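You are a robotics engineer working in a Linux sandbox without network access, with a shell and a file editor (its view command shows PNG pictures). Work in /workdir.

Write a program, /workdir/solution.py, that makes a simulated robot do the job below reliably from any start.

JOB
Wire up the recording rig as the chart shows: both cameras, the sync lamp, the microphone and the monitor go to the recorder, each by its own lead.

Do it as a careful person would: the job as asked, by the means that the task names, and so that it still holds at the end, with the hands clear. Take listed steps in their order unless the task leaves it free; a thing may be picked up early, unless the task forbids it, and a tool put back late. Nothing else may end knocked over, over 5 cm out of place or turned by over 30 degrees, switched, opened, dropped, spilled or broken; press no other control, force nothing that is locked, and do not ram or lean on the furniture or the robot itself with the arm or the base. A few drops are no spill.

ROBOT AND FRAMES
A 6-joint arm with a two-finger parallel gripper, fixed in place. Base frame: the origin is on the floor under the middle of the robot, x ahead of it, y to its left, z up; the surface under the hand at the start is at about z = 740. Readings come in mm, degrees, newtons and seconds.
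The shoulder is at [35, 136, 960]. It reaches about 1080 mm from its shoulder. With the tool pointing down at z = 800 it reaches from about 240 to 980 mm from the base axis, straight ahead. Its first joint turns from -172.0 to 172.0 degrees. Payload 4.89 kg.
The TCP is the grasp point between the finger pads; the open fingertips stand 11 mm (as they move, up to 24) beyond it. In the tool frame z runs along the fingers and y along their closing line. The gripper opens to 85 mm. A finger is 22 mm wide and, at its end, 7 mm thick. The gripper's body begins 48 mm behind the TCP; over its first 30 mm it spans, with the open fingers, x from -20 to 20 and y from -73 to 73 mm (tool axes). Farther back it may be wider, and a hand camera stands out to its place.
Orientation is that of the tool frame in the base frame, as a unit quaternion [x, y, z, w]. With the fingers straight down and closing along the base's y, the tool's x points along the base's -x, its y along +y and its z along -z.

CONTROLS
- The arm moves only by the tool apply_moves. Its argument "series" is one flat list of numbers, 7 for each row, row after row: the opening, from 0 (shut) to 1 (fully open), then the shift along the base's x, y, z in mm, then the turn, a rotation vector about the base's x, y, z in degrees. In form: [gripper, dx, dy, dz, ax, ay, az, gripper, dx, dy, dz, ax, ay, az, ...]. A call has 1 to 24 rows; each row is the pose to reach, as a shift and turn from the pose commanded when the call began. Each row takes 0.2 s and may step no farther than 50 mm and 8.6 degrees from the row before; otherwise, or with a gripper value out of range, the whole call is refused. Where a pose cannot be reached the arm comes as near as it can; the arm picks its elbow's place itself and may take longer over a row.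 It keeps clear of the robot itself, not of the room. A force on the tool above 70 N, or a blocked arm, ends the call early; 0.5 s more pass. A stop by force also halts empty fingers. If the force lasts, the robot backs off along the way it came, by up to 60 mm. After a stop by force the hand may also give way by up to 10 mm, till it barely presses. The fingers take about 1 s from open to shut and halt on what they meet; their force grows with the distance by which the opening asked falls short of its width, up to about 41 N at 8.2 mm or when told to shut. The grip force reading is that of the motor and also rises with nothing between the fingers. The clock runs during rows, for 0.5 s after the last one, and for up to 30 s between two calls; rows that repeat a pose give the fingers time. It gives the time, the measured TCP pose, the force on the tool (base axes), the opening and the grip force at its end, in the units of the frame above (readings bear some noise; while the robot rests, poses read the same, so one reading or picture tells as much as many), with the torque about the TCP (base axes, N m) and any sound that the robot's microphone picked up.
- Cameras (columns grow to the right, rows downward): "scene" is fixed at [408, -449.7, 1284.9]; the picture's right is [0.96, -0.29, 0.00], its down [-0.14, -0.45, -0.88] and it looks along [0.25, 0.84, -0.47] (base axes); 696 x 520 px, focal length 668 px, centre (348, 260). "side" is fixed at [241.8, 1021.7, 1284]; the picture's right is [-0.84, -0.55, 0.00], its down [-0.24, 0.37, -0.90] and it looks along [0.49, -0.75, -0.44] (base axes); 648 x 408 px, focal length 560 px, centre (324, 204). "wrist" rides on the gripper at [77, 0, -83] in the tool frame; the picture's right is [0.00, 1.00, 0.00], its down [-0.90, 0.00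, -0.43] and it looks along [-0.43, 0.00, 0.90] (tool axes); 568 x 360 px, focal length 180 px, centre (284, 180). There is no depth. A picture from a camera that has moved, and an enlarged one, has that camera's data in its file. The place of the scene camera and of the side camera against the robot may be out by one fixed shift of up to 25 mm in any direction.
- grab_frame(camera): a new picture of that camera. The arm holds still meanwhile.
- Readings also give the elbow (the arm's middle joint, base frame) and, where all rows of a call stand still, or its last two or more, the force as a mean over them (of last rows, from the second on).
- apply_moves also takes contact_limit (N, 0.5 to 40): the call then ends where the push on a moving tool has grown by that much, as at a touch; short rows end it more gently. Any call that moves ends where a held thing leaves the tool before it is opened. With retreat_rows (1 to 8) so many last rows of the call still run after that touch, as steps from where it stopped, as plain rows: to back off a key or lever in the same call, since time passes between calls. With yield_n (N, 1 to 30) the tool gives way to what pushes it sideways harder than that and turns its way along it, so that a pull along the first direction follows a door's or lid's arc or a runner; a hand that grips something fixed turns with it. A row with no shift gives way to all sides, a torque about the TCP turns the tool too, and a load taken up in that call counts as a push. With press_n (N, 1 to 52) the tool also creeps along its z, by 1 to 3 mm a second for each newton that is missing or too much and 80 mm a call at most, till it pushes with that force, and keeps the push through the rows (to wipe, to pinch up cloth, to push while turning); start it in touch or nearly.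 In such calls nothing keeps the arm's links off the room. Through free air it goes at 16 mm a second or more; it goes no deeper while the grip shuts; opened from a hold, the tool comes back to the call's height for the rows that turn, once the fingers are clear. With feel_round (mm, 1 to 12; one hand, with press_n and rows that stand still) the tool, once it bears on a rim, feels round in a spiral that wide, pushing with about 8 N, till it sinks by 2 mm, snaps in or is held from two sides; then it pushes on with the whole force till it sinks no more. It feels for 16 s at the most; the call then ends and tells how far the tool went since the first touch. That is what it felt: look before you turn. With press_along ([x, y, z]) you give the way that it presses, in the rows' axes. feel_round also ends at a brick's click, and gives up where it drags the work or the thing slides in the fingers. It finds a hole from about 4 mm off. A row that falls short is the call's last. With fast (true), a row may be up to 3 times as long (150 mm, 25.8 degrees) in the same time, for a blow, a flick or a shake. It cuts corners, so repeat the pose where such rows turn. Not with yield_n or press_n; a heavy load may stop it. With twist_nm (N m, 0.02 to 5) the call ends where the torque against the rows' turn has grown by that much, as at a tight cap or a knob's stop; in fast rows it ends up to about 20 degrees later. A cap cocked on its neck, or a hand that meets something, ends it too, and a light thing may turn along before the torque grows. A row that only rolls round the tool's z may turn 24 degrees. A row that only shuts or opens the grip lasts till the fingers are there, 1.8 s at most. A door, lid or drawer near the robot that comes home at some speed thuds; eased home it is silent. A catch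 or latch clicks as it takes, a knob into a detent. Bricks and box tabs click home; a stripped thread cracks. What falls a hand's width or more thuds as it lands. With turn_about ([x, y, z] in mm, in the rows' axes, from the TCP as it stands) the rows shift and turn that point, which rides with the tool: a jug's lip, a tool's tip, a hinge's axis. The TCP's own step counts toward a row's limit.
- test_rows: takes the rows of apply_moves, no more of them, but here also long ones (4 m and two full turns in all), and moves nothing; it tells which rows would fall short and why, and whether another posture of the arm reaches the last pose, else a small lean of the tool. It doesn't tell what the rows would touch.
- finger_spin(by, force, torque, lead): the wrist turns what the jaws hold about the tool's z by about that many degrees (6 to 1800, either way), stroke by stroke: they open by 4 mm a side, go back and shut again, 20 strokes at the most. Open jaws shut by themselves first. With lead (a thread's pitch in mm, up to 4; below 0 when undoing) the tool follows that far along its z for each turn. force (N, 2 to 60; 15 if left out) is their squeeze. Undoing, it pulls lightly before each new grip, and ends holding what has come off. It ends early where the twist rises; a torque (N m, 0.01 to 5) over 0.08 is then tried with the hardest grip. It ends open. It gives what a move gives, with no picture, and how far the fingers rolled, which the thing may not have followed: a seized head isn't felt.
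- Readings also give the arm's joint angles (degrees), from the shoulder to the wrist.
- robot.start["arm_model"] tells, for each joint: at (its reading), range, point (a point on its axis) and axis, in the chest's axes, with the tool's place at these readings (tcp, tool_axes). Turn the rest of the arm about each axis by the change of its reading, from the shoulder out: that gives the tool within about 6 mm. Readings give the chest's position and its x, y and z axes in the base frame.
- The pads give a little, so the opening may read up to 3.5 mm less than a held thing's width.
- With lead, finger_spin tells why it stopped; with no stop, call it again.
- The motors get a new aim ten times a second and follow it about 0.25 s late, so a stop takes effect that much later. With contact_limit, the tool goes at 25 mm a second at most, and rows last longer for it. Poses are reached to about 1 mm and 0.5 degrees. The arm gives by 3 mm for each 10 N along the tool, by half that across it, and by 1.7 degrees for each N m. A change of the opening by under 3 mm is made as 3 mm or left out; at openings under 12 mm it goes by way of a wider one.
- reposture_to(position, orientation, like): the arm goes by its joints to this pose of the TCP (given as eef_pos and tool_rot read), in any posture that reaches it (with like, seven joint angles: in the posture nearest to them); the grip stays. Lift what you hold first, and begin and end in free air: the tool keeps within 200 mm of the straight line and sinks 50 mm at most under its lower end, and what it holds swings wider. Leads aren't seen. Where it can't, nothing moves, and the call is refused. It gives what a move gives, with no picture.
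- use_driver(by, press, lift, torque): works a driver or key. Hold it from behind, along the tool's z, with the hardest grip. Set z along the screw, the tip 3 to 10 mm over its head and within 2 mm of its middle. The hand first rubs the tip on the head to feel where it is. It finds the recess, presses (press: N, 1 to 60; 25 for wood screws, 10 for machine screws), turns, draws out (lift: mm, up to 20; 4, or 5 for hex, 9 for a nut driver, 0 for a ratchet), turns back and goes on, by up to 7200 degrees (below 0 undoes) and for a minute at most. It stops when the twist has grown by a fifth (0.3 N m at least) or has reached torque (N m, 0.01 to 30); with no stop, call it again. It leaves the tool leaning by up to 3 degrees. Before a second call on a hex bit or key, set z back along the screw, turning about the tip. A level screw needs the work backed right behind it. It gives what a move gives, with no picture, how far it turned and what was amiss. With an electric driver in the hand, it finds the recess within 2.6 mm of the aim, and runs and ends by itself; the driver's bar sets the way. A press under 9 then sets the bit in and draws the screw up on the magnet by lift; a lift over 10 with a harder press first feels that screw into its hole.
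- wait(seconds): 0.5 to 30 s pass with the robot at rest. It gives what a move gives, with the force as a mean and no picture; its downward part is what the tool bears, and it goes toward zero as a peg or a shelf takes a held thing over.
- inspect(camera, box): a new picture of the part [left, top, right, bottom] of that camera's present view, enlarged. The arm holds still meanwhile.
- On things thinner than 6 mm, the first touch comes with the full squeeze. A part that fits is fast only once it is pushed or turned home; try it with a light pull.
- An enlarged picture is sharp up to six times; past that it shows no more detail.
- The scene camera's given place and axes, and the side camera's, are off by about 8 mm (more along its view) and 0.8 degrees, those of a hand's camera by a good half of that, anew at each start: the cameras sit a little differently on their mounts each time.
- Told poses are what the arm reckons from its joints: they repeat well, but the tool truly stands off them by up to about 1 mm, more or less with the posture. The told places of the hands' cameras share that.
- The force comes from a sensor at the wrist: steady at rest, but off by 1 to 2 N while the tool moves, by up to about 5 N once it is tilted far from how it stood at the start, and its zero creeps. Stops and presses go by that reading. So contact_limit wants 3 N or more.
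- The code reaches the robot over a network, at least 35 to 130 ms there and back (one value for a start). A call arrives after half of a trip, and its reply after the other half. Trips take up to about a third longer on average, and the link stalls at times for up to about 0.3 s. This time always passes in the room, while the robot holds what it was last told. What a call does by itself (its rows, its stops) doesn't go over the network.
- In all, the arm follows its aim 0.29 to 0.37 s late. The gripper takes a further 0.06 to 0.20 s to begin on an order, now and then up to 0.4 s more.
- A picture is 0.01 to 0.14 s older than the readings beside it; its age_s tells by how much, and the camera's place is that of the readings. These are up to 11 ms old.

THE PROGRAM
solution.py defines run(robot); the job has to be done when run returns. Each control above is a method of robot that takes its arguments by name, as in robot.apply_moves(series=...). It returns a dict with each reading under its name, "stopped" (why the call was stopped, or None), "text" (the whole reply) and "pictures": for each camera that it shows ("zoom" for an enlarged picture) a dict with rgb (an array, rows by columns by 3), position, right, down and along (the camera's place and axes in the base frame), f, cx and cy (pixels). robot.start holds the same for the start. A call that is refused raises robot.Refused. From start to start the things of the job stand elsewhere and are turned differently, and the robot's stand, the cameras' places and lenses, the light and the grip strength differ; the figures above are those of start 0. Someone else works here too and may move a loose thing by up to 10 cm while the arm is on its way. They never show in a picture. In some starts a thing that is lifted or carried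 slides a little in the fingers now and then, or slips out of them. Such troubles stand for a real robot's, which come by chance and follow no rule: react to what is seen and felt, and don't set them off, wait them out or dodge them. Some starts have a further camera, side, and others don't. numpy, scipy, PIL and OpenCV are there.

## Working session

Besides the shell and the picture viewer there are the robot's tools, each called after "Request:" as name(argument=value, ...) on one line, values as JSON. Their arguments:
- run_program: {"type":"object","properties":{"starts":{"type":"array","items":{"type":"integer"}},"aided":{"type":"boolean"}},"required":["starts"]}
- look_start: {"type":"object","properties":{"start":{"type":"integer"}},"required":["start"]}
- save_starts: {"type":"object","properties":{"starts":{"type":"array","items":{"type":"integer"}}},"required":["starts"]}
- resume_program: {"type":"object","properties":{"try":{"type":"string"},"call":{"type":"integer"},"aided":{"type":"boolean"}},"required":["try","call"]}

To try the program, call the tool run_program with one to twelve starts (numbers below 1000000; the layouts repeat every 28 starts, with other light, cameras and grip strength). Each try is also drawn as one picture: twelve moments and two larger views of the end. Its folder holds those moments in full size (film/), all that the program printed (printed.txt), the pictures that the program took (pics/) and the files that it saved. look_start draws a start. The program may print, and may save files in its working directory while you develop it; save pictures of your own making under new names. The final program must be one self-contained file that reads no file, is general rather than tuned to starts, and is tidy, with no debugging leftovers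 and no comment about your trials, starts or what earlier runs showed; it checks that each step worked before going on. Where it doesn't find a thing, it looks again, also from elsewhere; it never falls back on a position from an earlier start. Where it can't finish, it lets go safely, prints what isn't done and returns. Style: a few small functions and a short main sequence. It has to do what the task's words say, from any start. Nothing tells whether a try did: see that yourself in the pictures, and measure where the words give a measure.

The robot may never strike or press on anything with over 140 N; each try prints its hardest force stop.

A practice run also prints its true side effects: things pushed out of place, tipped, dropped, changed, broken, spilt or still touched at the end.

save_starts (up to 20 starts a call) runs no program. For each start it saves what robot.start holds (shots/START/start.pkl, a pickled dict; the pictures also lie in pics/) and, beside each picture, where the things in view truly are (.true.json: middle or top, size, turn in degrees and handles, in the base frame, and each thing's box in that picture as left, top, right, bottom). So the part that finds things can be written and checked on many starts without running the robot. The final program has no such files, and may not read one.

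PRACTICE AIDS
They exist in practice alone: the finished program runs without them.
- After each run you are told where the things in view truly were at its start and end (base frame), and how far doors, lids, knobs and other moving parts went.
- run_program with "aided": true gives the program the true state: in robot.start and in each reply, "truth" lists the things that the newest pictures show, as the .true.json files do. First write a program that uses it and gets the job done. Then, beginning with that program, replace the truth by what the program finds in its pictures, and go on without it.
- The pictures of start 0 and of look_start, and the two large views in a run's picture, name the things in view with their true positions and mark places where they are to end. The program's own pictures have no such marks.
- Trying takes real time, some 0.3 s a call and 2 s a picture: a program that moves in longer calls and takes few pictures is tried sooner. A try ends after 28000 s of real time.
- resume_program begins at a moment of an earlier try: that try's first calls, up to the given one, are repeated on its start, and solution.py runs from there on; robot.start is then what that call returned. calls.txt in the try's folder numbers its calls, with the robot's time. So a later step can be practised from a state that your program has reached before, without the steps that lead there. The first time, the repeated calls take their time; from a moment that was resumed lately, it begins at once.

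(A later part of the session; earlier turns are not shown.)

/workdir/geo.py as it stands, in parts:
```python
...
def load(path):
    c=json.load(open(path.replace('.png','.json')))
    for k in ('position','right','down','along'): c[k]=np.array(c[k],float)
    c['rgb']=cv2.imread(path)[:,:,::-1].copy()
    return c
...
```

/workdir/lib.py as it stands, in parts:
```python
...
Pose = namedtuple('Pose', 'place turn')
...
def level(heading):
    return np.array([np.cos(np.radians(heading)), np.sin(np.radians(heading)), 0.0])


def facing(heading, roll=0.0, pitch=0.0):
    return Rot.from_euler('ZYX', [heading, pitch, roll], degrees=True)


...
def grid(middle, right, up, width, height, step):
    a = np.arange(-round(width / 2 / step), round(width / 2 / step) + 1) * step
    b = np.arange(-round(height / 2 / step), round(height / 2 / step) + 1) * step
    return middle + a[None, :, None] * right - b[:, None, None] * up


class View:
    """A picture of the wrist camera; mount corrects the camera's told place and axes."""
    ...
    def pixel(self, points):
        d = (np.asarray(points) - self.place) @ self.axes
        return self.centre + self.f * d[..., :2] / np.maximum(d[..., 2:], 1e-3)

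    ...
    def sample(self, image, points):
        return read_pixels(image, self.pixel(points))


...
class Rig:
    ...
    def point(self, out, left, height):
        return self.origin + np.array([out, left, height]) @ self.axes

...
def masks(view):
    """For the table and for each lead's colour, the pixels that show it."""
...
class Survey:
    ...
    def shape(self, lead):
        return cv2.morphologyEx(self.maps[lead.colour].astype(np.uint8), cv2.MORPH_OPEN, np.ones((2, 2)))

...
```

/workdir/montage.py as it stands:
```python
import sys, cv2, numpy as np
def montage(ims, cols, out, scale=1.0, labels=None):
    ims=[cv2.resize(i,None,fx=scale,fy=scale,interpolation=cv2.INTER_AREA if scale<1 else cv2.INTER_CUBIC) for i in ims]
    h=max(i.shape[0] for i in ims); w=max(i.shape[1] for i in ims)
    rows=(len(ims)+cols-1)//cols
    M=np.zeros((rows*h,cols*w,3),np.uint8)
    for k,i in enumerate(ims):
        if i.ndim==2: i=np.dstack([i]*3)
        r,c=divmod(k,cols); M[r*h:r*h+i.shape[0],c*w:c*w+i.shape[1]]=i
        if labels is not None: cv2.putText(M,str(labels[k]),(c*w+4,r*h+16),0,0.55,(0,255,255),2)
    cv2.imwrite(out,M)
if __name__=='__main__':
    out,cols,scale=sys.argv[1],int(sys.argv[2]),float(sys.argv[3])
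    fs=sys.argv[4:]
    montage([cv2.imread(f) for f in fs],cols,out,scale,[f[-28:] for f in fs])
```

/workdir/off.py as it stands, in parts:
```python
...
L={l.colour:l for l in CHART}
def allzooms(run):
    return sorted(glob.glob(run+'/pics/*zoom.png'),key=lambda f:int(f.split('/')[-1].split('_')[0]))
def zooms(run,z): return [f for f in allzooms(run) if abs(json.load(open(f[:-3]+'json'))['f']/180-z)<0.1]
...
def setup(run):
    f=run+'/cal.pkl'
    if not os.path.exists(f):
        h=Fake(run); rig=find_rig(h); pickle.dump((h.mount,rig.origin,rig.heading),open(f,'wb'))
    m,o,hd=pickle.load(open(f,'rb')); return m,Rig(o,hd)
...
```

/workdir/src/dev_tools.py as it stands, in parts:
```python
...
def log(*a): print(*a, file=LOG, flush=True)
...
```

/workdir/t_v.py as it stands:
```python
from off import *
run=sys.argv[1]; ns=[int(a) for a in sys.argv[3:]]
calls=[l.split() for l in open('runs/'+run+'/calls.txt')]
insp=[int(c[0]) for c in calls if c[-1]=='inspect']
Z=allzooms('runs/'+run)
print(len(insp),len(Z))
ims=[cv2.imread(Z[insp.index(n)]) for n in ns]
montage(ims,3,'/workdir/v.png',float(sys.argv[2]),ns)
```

View /workdir/v1.png

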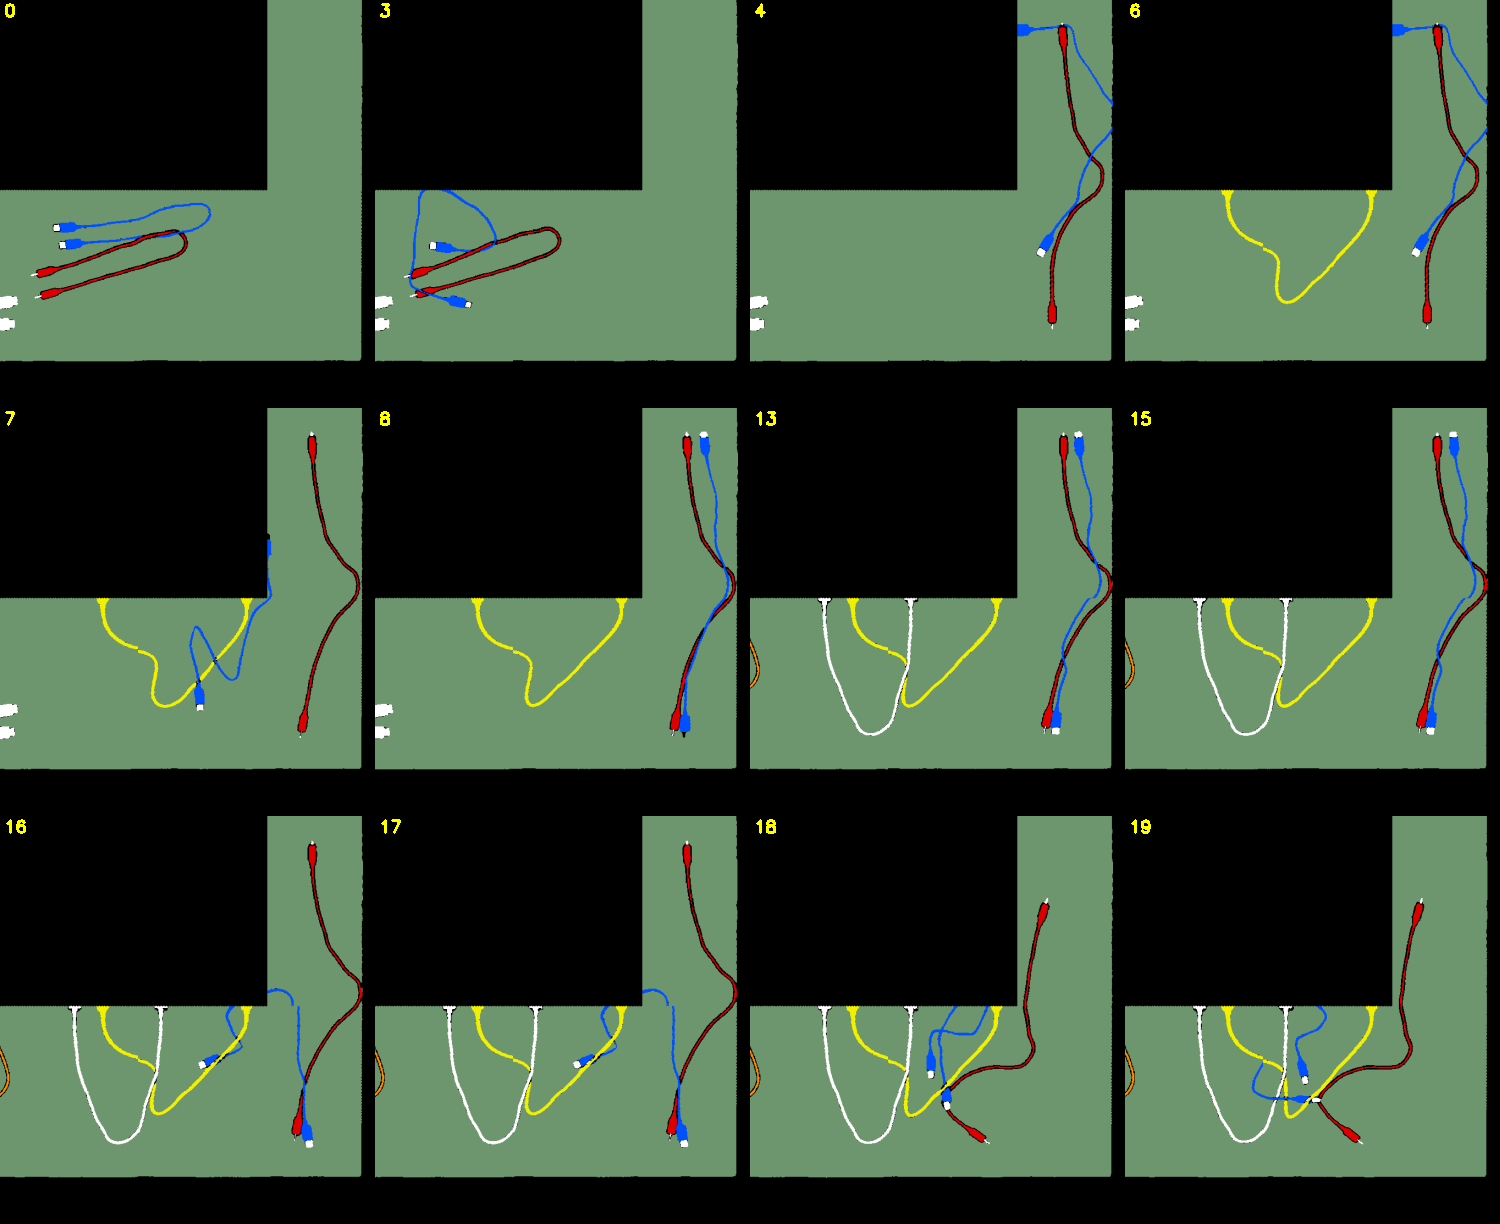

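View /workdir/v2.png

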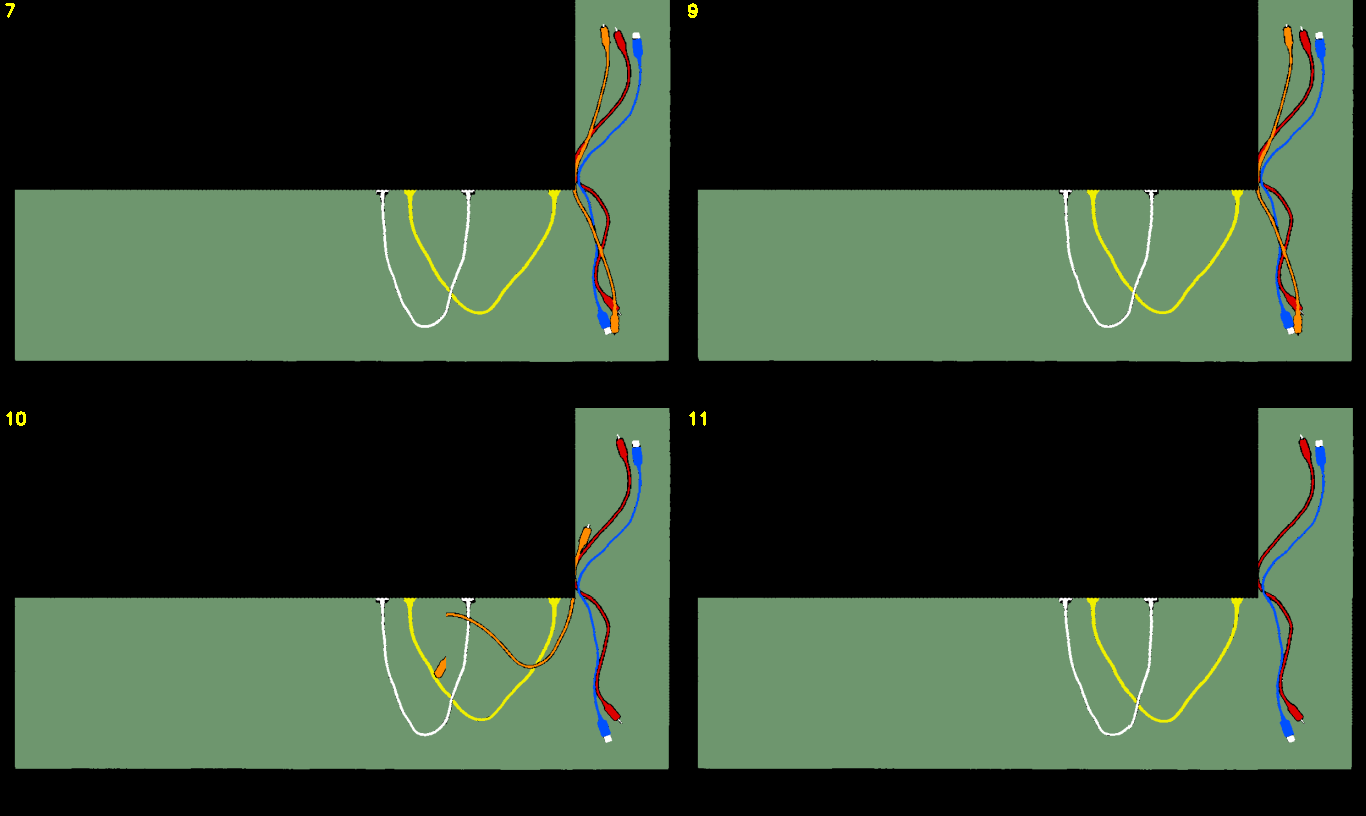

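```bash
cd /workdir && python3 t_v.py 020_start47 0.7 441 445 464 471 >/dev/null; cp v.png v1.png; ls runs/020_start47/film; python3 - <<'E'
import sys; sys.argv=['']
from off import *
run='runs/020_start47'
calls=[l.split() for l in open(run+'/calls.txt')]
print([ (c[0],c[1]) for c in calls if 962<float(c[1])<1066])
E
for s in 30 32 34 36 37 41 43; do echo "== $s"; python3 lg.py 020_start$s | grep -E "FAILED|STOP|REPOST|feel|unplug|cord|EVENT|SHORT|behind" | cut -c1-150; done
```

```text
00_0s.png
01_52s.png
02_104s.png
03_170s.png
04_280s.png
05_407s.png
06_654s.png
07_850s.png
08_1059s.png
09_1304s.png
10_1524s.png
11_1839s.png
[('438', '962.1'), ('439', '962.2'), ('440', '967.4'), ('441', '967.5'), ('442', '973.2'), ('443', '974.7'), ('444', '976.7'), ('445', '976.8'), ('446', '978.5'), ('447', '979.8'), ('448', '981.7'), ('449', '983.4'), ('450', '985.2'), ('451', '989.8'), ('452', '1005.0'), ('453', '1010.5'), ('454', '1014.0'), ('455', '1019.2'), ('456', '1024.3'), ('457', '1029.5'), ('458', '1034.8'), ('459', '1037.3'), ('460', '1039.8'), ('461', '1043.9'), ('462', '1047.9'), ('463', '1050.4'), ('464', '1050.5'), ('465', '1056.0'), ('466', '1058.8'), ('467', '1060.5'), ('468', '1062.1'), ('469', '1064.0'), ('470', '1065.7'), ('471', '1065.9')]
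== 30
 EVENT 1269.2 [564.6, 394.0, 862.7] heard: pop | held 0.33 [0.2 0.5 -4.2] [0.4 4.9 0] 12.7 | push 12.3:2(1) 12.0:9(1) 11.9:13(2)
 feel False 10.5 [-6.6 0.1 0.5] t: 1307. | held 0.37 [3.5 0.2 0.9] [0 -11.2 0] 12.7 | push 8.9:2(1) 8.7:7(2) 8.6:11(1) 8.5:14(2)
 feel False 8.7 [-6.6 0.1 0.2] t: 1353.0 | held 0.36 [0.2 0.1 0] [0.2 0 0] 12.7 | push 8.8:6(1) 8.6:10(2) 8.3:13(2) 8.2:17(1) 7.8:21(1) 7.5:22(1) 6.2:
 EVENT 1530.8 [644.8, 300.3, 801.6] heard: pop
 unplugged SCREEN 20.1 True | held 0.41 [-3.8 0.1 0.8] [0 0.6 0] 20.1 | draped at [190 -359 0] | held 0.51 [0 0.2 0] [0 -4.7 0] 20.1 | push..4.4:14(1)
 EVENT 1654.9 [644.4, 301.6, 801.9] heard: pop
 unplugged SCREEN 20.1 True | held 0.55 [0 0.2 -1.1] [0.3 -1.1 0] 20.1 | draped at [190 -359 0] | held 0.46 [0 0.2 0.2] [0 0.1 0] 20.1 | push..3.8:15(
== 32
 STOP [425 -151.5 766.9] [-8.3 30 -180] t: 791.4 | eef_pos:   eef_pos: [424.9, -152.0, 779.3]   force: [0.6, 1.7, 0.9] 
 FAILED something lies under the fingers G [223.8 -521.4 39.3]
== 34
 STOP [473.7 -149.8 766.4] [-1.8 30 -180] t: 876.0 | eef_pos  eef_pos: [474.2, -150.0, 771.6]   force: [0.5, 0.7, 3.3] 
 FAILED something lies under the fingers G [223.5 -519.5 31.6]
== 36
== 37
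== 41
 EVENT 631.5 [595.1, 302.1, 801.2] heard: pop
 unplugged SCREEN 19.9 True | held 0.49 [0.3 0.9 0.3] [0.1 1.1 0] 19.9 | draped at [202 -381 0] | held 0.48 [0.1 0 -1] [0.1 -1.7 0] 19.9 | push..3.5:1
 EVENT 764.4 [595.5, 300.8, 801.9] heard: pop
 unplugged SCREEN 19.9 True | held 0.48 [0 0.9 0.2] [0 0 0] 19.9 | draped at [203 -379 0] | held 0.46 [0 0.3 0.1] [0.1 -1.9 0] 19.9 | push..3.9:12(2) 
 EVENT 892.4 [595.1, 301.5, 802.0] heard: pop
 unplugged SCREEN 19.9 True | held 0.49 [0.1 0.8 0.4] [0 0.8 0] 19.9 | draped at [203 -379 0] | held 0.47 [0 0.1 0.1] [0.1 0.3 0] 19.9 | push..3.3:16(
 EVENT 1025.6 [595.0, 302.1, 802.1] heard: pop
 unplugged SCREEN 19.9 True | held 0.48 [0.1 0.5 0.5] [0 0.4 0] 19.9 | draped at [203 -379 0] | held 0.47 [0.1 0.4 0.1] [0 -1.8 0] 19.9 | push..3.6:13
 EVENT 1149.4 [594.9, 301.5, 801.4] heard: pop
 unplugged SCREEN 19.9 True | held 0.49 [0.1 1 0] [0 0.5 0] 19.9 | draped at [203 -379 0] | held 0.5 [0.3 0 0.3] [0.1 0 0] 19.9 | push..3.2:14(0) 0.6:
 EVENT 1279.5 [595.4, 301.4, 801.5] heard: pop
 unplugged SCREEN 19.9 True | held 0.53 [0.3 0.6 0.1] [0.1 1 0] 19.9 | draped at [203 -380 0] | held 0.5 [0.2 0.2 0.2] [0 -5.2 0] 19.9 | push..3.3:14(
 EVENT 1408.8 [595.5, 302.3, 802.0] heard: pop
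 unplugged SCREEN 19.9 True | held 0.46 [0.3 1.1 0.3] [0 0.3 0] 19.9 | draped at [203 -379 0] | held 0.48 [0 0.1 0.4] [0.5 0.1 0] 19.9 | push..3.8:12(
 EVENT 1540.9 [595.9, 302.2, 802.0] heard: pop
 unplugged SCREEN 19.9 True | held 0.51 [0.4 0.5 0.4] [0.1 0.6 0.1] 19.9 | draped at [203 -379 0] | held 0.5 [0.2 0.1 0.3] [0 -4.2 0] 19.9 | push..3.3
== 43
 STOP [424.2 -112.3 766] [2.5 30 180] t: 880.8 | eef_pos: [4  eef_pos: [424.1, -112.6, 778.6]   force: [0.3, 0.3, -1.2] 
 FAILED something lies under the fingers G [226.5 -483.1 38.6]
```

View /workdir/v1.png

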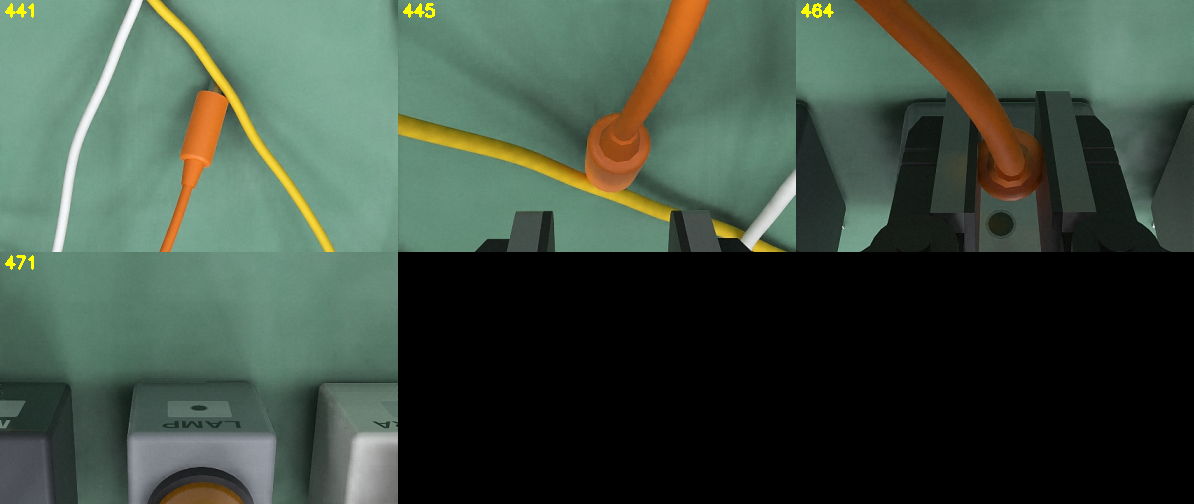

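```bash
cd /workdir && python3 lg.py 020_start41 | grep -A2 -E "^white \['monitor'\]" | grep -E "^white|look" | cut -c1-90; python3 lg.py 020_start30 | sed -n '/t 11[0-9][0-9]\./,$p' | cut -c1-330; python3 - <<'E'
import cv2
from montage import montage
ims=[cv2.imread('runs/020_start41/map%02d.png'%k)[350:700,560:] for k in (5,6,8,12,13)]+[cv2.imread('runs/020_start30/map%02d.png'%k)[350:700,560:] for k in (13,14,15) ]
montage(ims,3,'v2.png',0.7,list('abcdefgh'))
E
```

```text
white ['monitor'] t 610.9 map05
 look 0.49 [192.7 -333.9 6.5] [86 0 0]
white ['monitor'] t 739.8 map06
 look 0.51 [191 -332.4 6.5] [91 0 0]
 look 0.18 [154.6 -124.7 6.5] [-175 0 0]
white ['monitor'] t 871.0 map07
 look 0.49 [192.7 -331.2 6.5] [92 0 0]
 look 0.22 [122.2 -133.4 6.5] [10 0 0]
white ['monitor'] t 1001.0 map08
 look 0.51 [191.3 -329.9 6.5] [90 0 0]
 look 0.22 [131.5 -130.9 6.5] [16 0 0]
white ['monitor'] t 1128.0 map09
 look 0.52 [191.3 -328.8 6.5] [89 0 0]
 look 0.21 [129.4 -129.9 6.5] [16 0 0]
white ['monitor'] t 1258.1 map10
 look 0.49 [192.5 -331.5 6.5] [91 0 0]
 look 0.26 [126.7 -131.6 6.5] [11 0 0]
white ['monitor'] t 1387.7 map11
 look 0.53 [192.1 -327.9 6.5] [90 0 0]
 look 0.24 [122.4 -129.9 6.5] [10 0 0]
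white ['monitor'] t 1515.9 map12
 look 0.48 [191.8 -330.7 6.5] [90 0 0]
 look 0.13 [159.7 -129.5 6.5] [175 0 0]
white ['monitor'] t 1648.8 map13
 look 0.83 [186.1 -355.9 6.5] [-84 0 0] | refit 0.71 [186.1 -356.2 7] [-84 0 0] | grip 0.1
red ['microphone', 'MIC'] t 1101.0 map10
 look 0.81 [249 -490.6 6.5] [-169 0 0] | refit 0.72 [248.9 -489.9 6.4] [-169 -1 -11] | grip 0.2 12.7 25.8 | draped at [200 -84 0] | held 0.58 [0.2 0.2 0.8] [0.3 -1.6 0] 12.7 | push..1.5:16(2) -2.8:10(1)S
 free [red] {}
red ['MIC'] t 1240.7 map11
 look 0.71 [161.5 -197.1 6.5] [-76 0 0] | refit 0.56 [162 -196.7 6.2] [-77 1 0] | grip 0.1 12.7 25.6
 EVENT 1269.2 [564.6, 394.0, 862.7] heard: pop | held 0.33 [0.2 0.5 -4.2] [0.4 4.9 0] 12.7 | push 12.3:2(1) 12.0:9(1) 11.9:13(2)
 feel False 10.5 [-6.6 0.1 0.5] t: 1307. | held 0.37 [3.5 0.2 0.9] [0 -11.2 0] 12.7 | push 8.9:2(1) 8.7:7(2) 8.6:11(1) 8.5:14(2)
 feel False 8.7 [-6.6 0.1 0.2] t: 1353.0 | held 0.36 [0.2 0.1 0] [0.2 0 0] 12.7 | push 8.8:6(1) 8.6:10(2) 8.3:13(2) 8.2:17(1) 7.8:21(1) 7.5:22(1) 6.2:24(1)
 seen MIC 0.0 [0 0 0]
 seen MIC 0.0 [0 0 0]
 seen MIC 0.0 [0 0 0]
 free [red] {}
red ['MIC'] t 1406.2 map12
 look 0.62 [63.1 -64.6 6.5] [-45 0 0] | refit 0.49 [64.3 -63.9 6.6] [-44 3 1] | grip 1.0 12.7 25.4 | held 0.38 [0.1 0.3 0.4] [0.5 3.2 0] 12.7 | push..3.9:16(2) 0.1:8(2)S | ok0.7 | ok0.2 | ok1 | ok0.1 | ok0.2 | ok0.4 | ok-2.2 | ok0.9
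 seen monitor 0.03 [2.7 0.1 0]
 seen monitor 0.12 [4.4 -2.5 0]
 seen monitor 0.07 [5.5 1.4 0] | ok0.5
 free [white] {}
white ['monitor'] t 1514.2 map13
 EVENT 1530.8 [644.8, 300.3, 801.6] heard: pop
 unplugged SCREEN 20.1 True | held 0.41 [-3.8 0.1 0.8] [0 0.6 0] 20.1 | draped at [190 -359 0] | held 0.51 [0 0.2 0] [0 -4.7 0] 20.1 | push..4.4:14(1) 0.8:8(0)S
 free [white] {}
white ['monitor'] t 1636.1 map14
 look 0.31 [186.1 -270.7 6.5] [60 0 0]
 EVENT 1654.9 [644.4, 301.6, 801.9] heard: pop
 unplugged SCREEN 20.1 True | held 0.55 [0 0.2 -1.1] [0.3 -1.1 0] 20.1 | draped at [190 -359 0] | held 0.46 [0 0.2 0.2] [0 0.1 0] 20.1 | push..3.8:15(1) 0.1:9(1)S
 free [white] {}
white ['monitor'] t 1761.6 map15
 look 0.83 [194.7 -323 6.5] [-95 0 0] | refit 0.67 [195.1 -322.6 6.4] [-95 1 2] | grip 2.0 20.1 25.9 | held 0.61 [0.3 0.3 0.2] [0.2 0.6 0] 20.1 | push..3.4:13(1) 0.1:12(1)S | ok0.7 | ok0.2 | ok1 | ok0.3 | ok0.1 | ok0.4 | ok0.1 | ok0.3 | ok0.1 | ok0.5
TIME real 2122 cpu 76 {'apply_moves': (721, 1906), 'inspect': (154, 127)}
```

View /workdir/runs/020_start47/film/08_1059s.png

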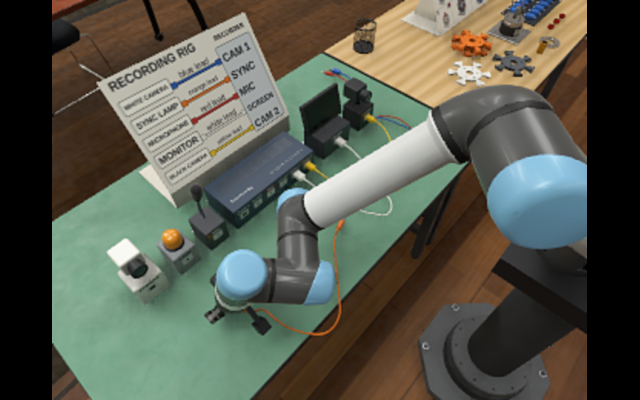

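View /workdir/v2.png

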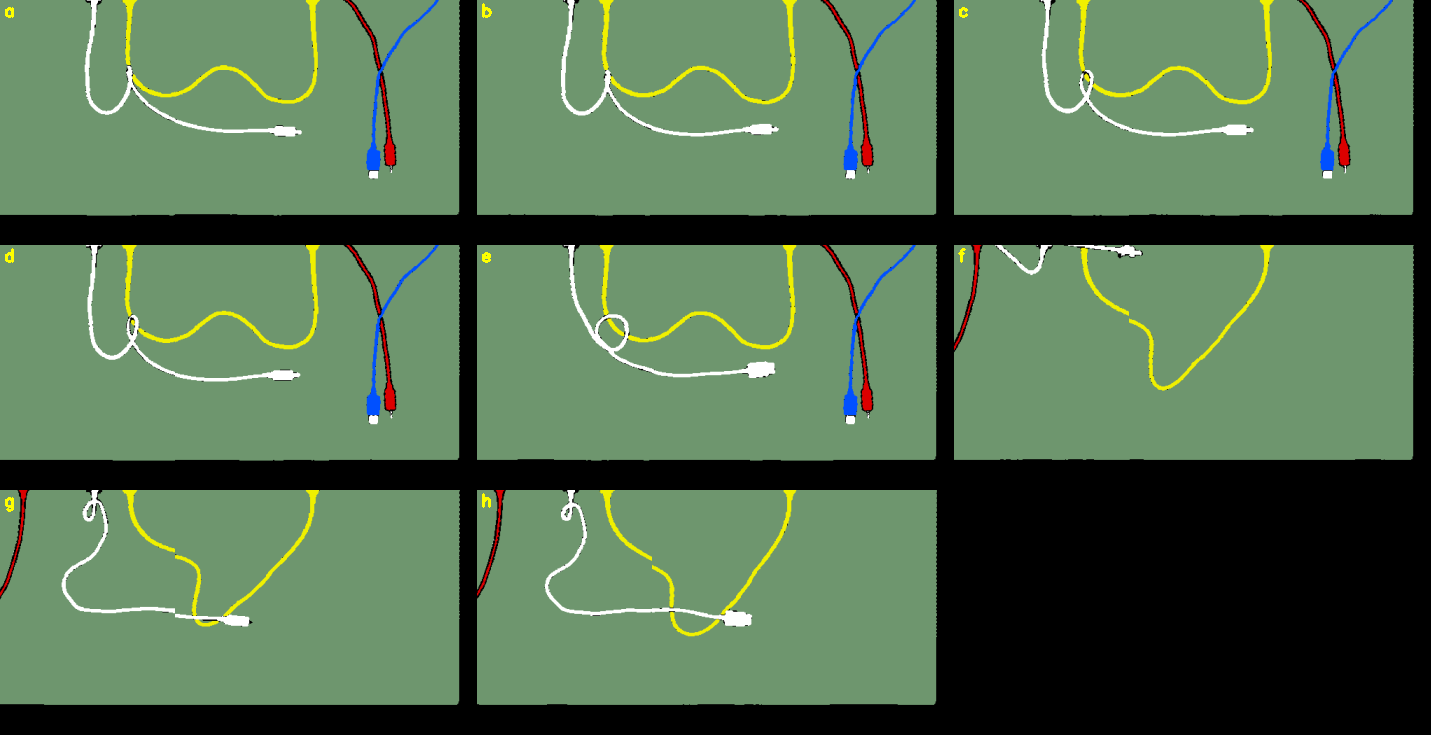

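```bash
cd /workdir && cat > t_stop.py <<'E'
from off import *
import re
ims=[];lab=[]
for run in sys.argv[1:]:
    run='runs/'+run; m,rig=setup(run)
    calls=[l.split() for l in open(run+'/calls.txt')]
    insp=[float(c[1]) for c in calls if c[-1]=='inspect']; Z=allzooms(run)
    lines=open(run+'/log.txt').read().splitlines()
    for k,l in enumerate(lines):
        if 'STOP' in l and 'under the fingers' in lines[k+1]:
            t=float(re.search(r't: ([\d.]+)',l)[1]); i=max(j for j,x in enumerate(insp) if x<t)
            pos=np.array(json.loads(re.search(r'eef_pos: (\[[^\]]*\])',l)[1])); q=Rot.from_quat(json.loads(re.search(r'tool_rot: (\[[^\]]*\])',l)[1]))
            w=float(re.search(r'grip_width: ([\d.]+)',l)[1]); goal=float(re.search(r'STOP \[([^\]]*)\]',l)[1].split()[2])
            v=View(geo.load(Z[i-1]),m); im=v.rgb[:,:,::-1].copy()
            for s in (-1,1):
                for z,col in ((23,(255,0,255)),(8,(255,255,0))):
                    P=pos+q.apply([[x,s*(w/2+y),z] for x,y in ((-10,0),(10,0),(10,7),(-10,7))])
                    cv2.polylines(im,[v.pixel(P).astype(np.int32)],True,col,1)
            ims.append(im[40:320,100:470]); lab.append('%s t%d short %.1f'%(run[5:],t,pos[2]-goal))
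montage(ims,4,'v1.png',1.0,lab)
E
python3 t_stop.py 020_start31 020_start47 020_start34 018_start14 018_start10
```

```text
(no output)
```

View /workdir/v1.png

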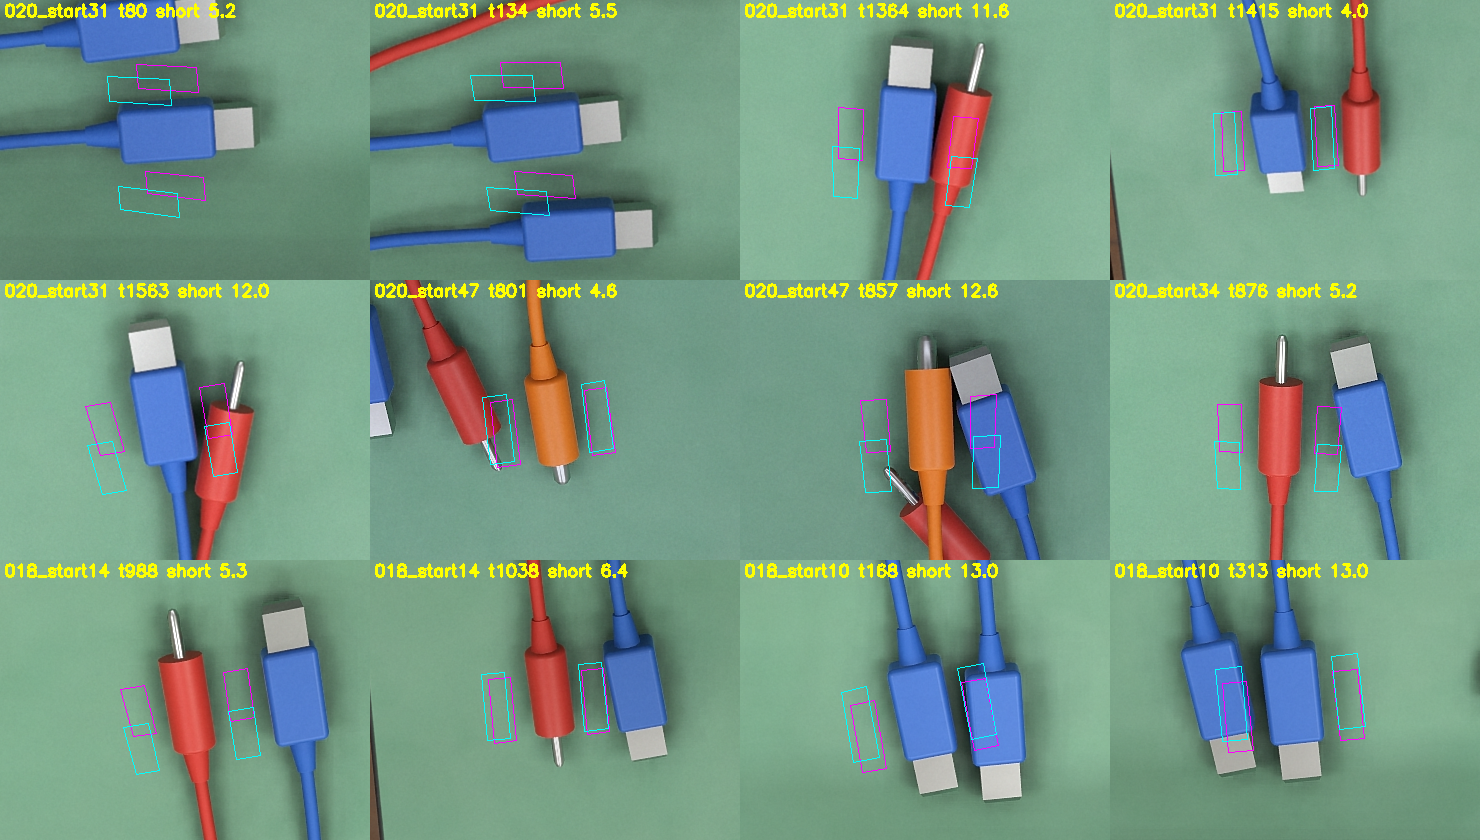

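```bash
cd /workdir && python3 - <<'E'
import cv2
from montage import montage
ims=[cv2.imread('runs/020_start30/map%02d.png'%k)[350:700,150:1050] for k in (10,11,12,13)]
montage(ims,2,'v2.png',0.7,[10,11,12,13])
E
grep -E " 12[4-9][0-9]\.[0-9] s inspect" runs/020_start30/calls.txt | tr '\n' ';'; python3 t_v.py 020_start30 0.7 $(grep -E " 12[4-9][0-9]\.[0-9] s inspect" runs/020_start30/calls.txt | tail -3 | cut -d' ' -f1); python3 -c "
import cv2,numpy as np
a=cv2.imread('/workdir/v2.png');b=cv2.imread('/workdir/v.png');w=max(a.shape[1],b.shape[1])
cv2.imwrite('/workdir/v1.png',np.vstack([np.pad(x,((0,0),(0,w-x.shape[1]),(0,0))) for x in (a,b)]))"; for r in runs/018_* runs/020_*; do python3 lg.py ${r#runs/} | awk '/draped at/ && /push/ {match($0,/draped at \[[^]]*\]/); d=substr($0,RSTART+11,RLENGTH-12)} /^(blue|red|white|yellow|orange) \[.[^,]*\] t/ {c=$1; getline; if (d!="") print c, d, "->", $2, $3,$4,$6; d=""}'; done | python3 -c "
import sys,re,numpy as np
R=[]
for l in sys.stdin:
    n=re.findall(r'-?[\d.]+',l)
    if len(n)>=7: 
        n=list(map(float,n)); R.append((l.split()[0],n[3],n[4]-n[0],n[5]-n[1],n[6]))
import collections
for c in ('yellow','white','orange','blue','red'):
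    A=np.array([r[1:] for r in R if r[0]==c]); ok=A[:,0]>0.6
    print(c,len(A),'bad',(~ok).sum(),'med',np.median(A[ok,1:],0),'outliers',[tuple(a.round()) for a in A[ok,1:] if np.hypot(a[0]+12,a[1]-14)>35].__repr__().replace('np.float64',''))
"
```

```text
568 1240.8 s inspect;570 1245.7 s inspect;573 1251.4 s inspect;581 1275.7 s inspect;154 154
yellow 22 bad 1 med [-10.   16.5 -73. ] outliers []
white 33 bad 9 med [ -8.85  11.8  -76.  ] outliers []
orange 21 bad 0 med [ -3.7 -72.2 -76. ] outliers [((54.0), (-102.0), (-93.0)), ((43.0), (-112.0), (-90.0)), ((78.0), (-76.0), (-91.0)), ((-26.0), (-74.0), (-76.0)), ((28.0), (-97.0), (-75.0)), ((-25.0), (-67.0), (-76.0)), ((12.0), (-81.0), (-94.0)), ((12.0), (-64.0), (-87.0)), ((-13.0), (-114.0), (-83.0)), ((84.0), (-75.0), (-100.0)), ((61.0), (67.0), (-117.0)), ((12.0), (-132.0), (-66.0)), ((-35.0), (-84.0), (-75.0)), ((15.0), (-58.0), (-86.0)), ((-26.0), (-72.0), (-75.0))]
blue 20 bad 0 med [  1.   19.3 -78.5] outliers [((3.0), (-20.0), (-70.0))]
red 22 bad 0 med [  0.95 -10.95 -73.5 ] outliers [((24.0), (26.0), (-53.0)), ((-5.0), (-51.0), (-49.0)), ((25.0), (-38.0), (-101.0)), ((34.0), (-55.0), (-73.0)), ((32.0), (-57.0), (-74.0)), ((24.0), (-78.0), (-85.0)), ((-38.0), (-113.0), (-76.0)), ((13.0), (77.0), (-65.0)), ((-28.0), (-64.0), (-74.0)), ((0.0), (-49.0), (-94.0)), ((87.0), (-121.0), (-103.0)), ((6.0), (48.0), (-37.0)), ((-33.0), (-62.0), (-73.0)), ((70.0), (-80.0), (-91.0)), ((28.0), (26.0), (-44.0))]
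```

View /workdir/v1.png

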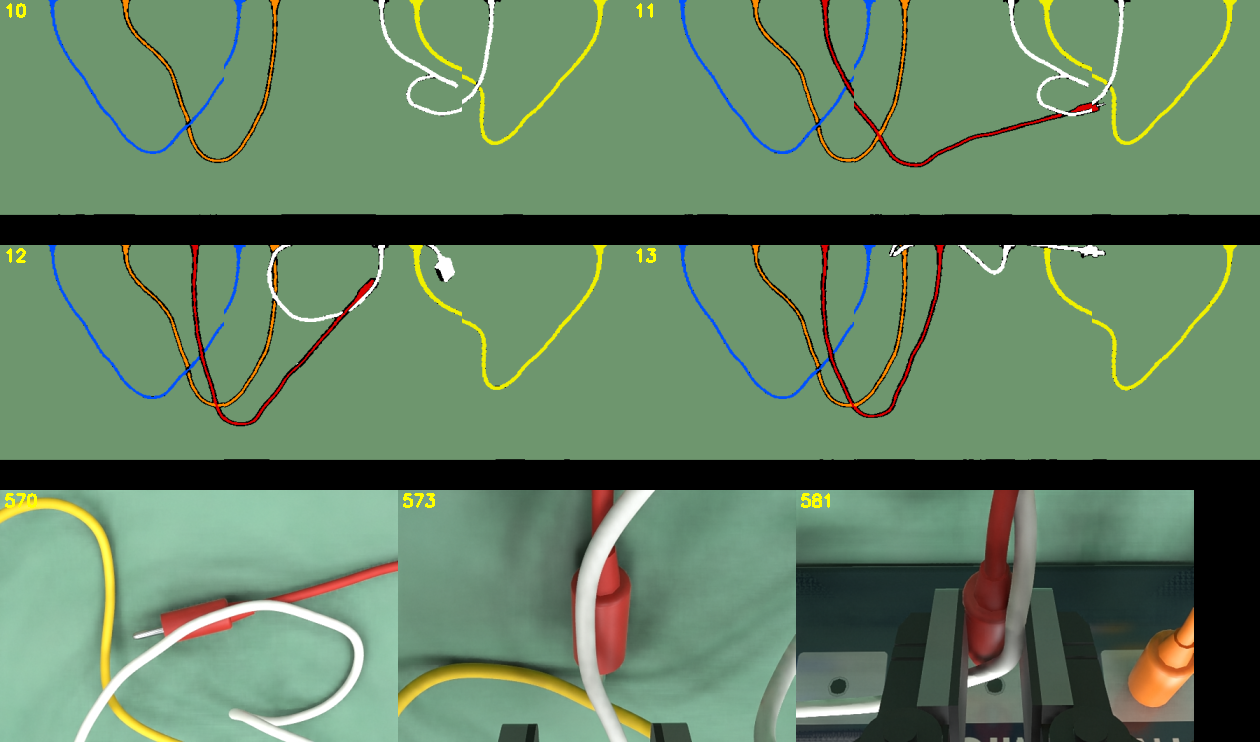

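```bash
cd /workdir
cat > t_cov.py <<'E'
from off import *
import re
from multiprocessing import Pool
def covered(view, lead, plug):
    top = plug.place + plug.turn.apply(grid(np.array([-15.0, 0, 5]), level(0), level(90), 24, 7, 1).reshape(-1, 3))
    return {name: round(float(view.sample(mask, top[None]).mean()),2) for name, mask in masks(view).items()}
def job(run):
    m,rig=setup(run); Z=zooms(run,6); out=[]
    lines=open(run+'/log.txt').read().splitlines(); looks=[]
    for l in lines:
        if re.search(r' map\d\d$',l): c=l.split()[0]
        if l.startswith('  look'):
            n=list(map(float,re.findall(r'-?\d+\.?\d*',l))); looks.append((c,n))
    Z=Z[len(Z)-len(looks):]
    for f,(c,n) in zip(Z,looks):
        if n[0]>0.6:
            v=View(geo.load(f),m); p=Pose(rig.point(*n[1:4]),facing(n[4]))
            r=covered(v,L[c],p); out.append((max(x for k,x in r.items() if k not in (c,'table')),r[c],c,n[0],f,{k:x for k,x in r.items() if x and k!=c}))
    return out
if __name__=='__main__':
    R=sum(Pool(8).map(job,sorted(glob.glob('runs/018_*')+glob.glob('runs/020_*'))),[])
    R.sort(key=lambda r:-r[0]); print(len(R))
    for r in R[:12]: print(r)
    print(sorted(r[1] for r in R)[:20])
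E
timeout 550 python3 t_cov.py; nproc
```

```text
302
(0.47, 0.47, 'red', 0.71, 'runs/020_start30/pics/627_zoom.png', {'white': 0.47})
(0.34, 0.51, 'orange', 0.79, 'runs/020_start32/pics/397_zoom.png', {'yellow': 0.34})
(0.27, 0.67, 'orange', 0.86, 'runs/020_start30/pics/412_zoom.png', {'yellow': 0.27})
(0.24, 0.74, 'red', 0.62, 'runs/020_start30/pics/709_zoom.png', {'white': 0.24})
(0.22, 0.67, 'orange', 0.83, 'runs/020_start32/pics/433_zoom.png', {'yellow': 0.22})
(0.01, 0.93, 'orange', 0.84, 'runs/020_start30/pics/354_zoom.png', {'yellow': 0.01})
(0.0, 1.0, 'red', 0.83, 'runs/018_start0/pics/057_zoom.png', {})
(0.0, 1.0, 'blue', 0.83, 'runs/018_start0/pics/107_zoom.png', {})
(0.0, 1.0, 'white', 0.82, 'runs/018_start0/pics/151_zoom.png', {})
(0.0, 1.0, 'white', 0.82, 'runs/018_start0/pics/211_zoom.png', {})
(0.0, 1.0, 'yellow', 0.81, 'runs/018_start0/pics/256_zoom.png', {})
(0.0, 1.0, 'yellow', 0.8, 'runs/018_start0/pics/314_zoom.png', {})
[0.47, 0.51, 0.67, 0.67, 0.74, 0.93, 0.99, 0.99, 0.99, 0.99, 0.99, 0.99, 1.0, 1.0, 1.0, 1.0, 1.0, 1.0, 1.0, 1.0]
2
```

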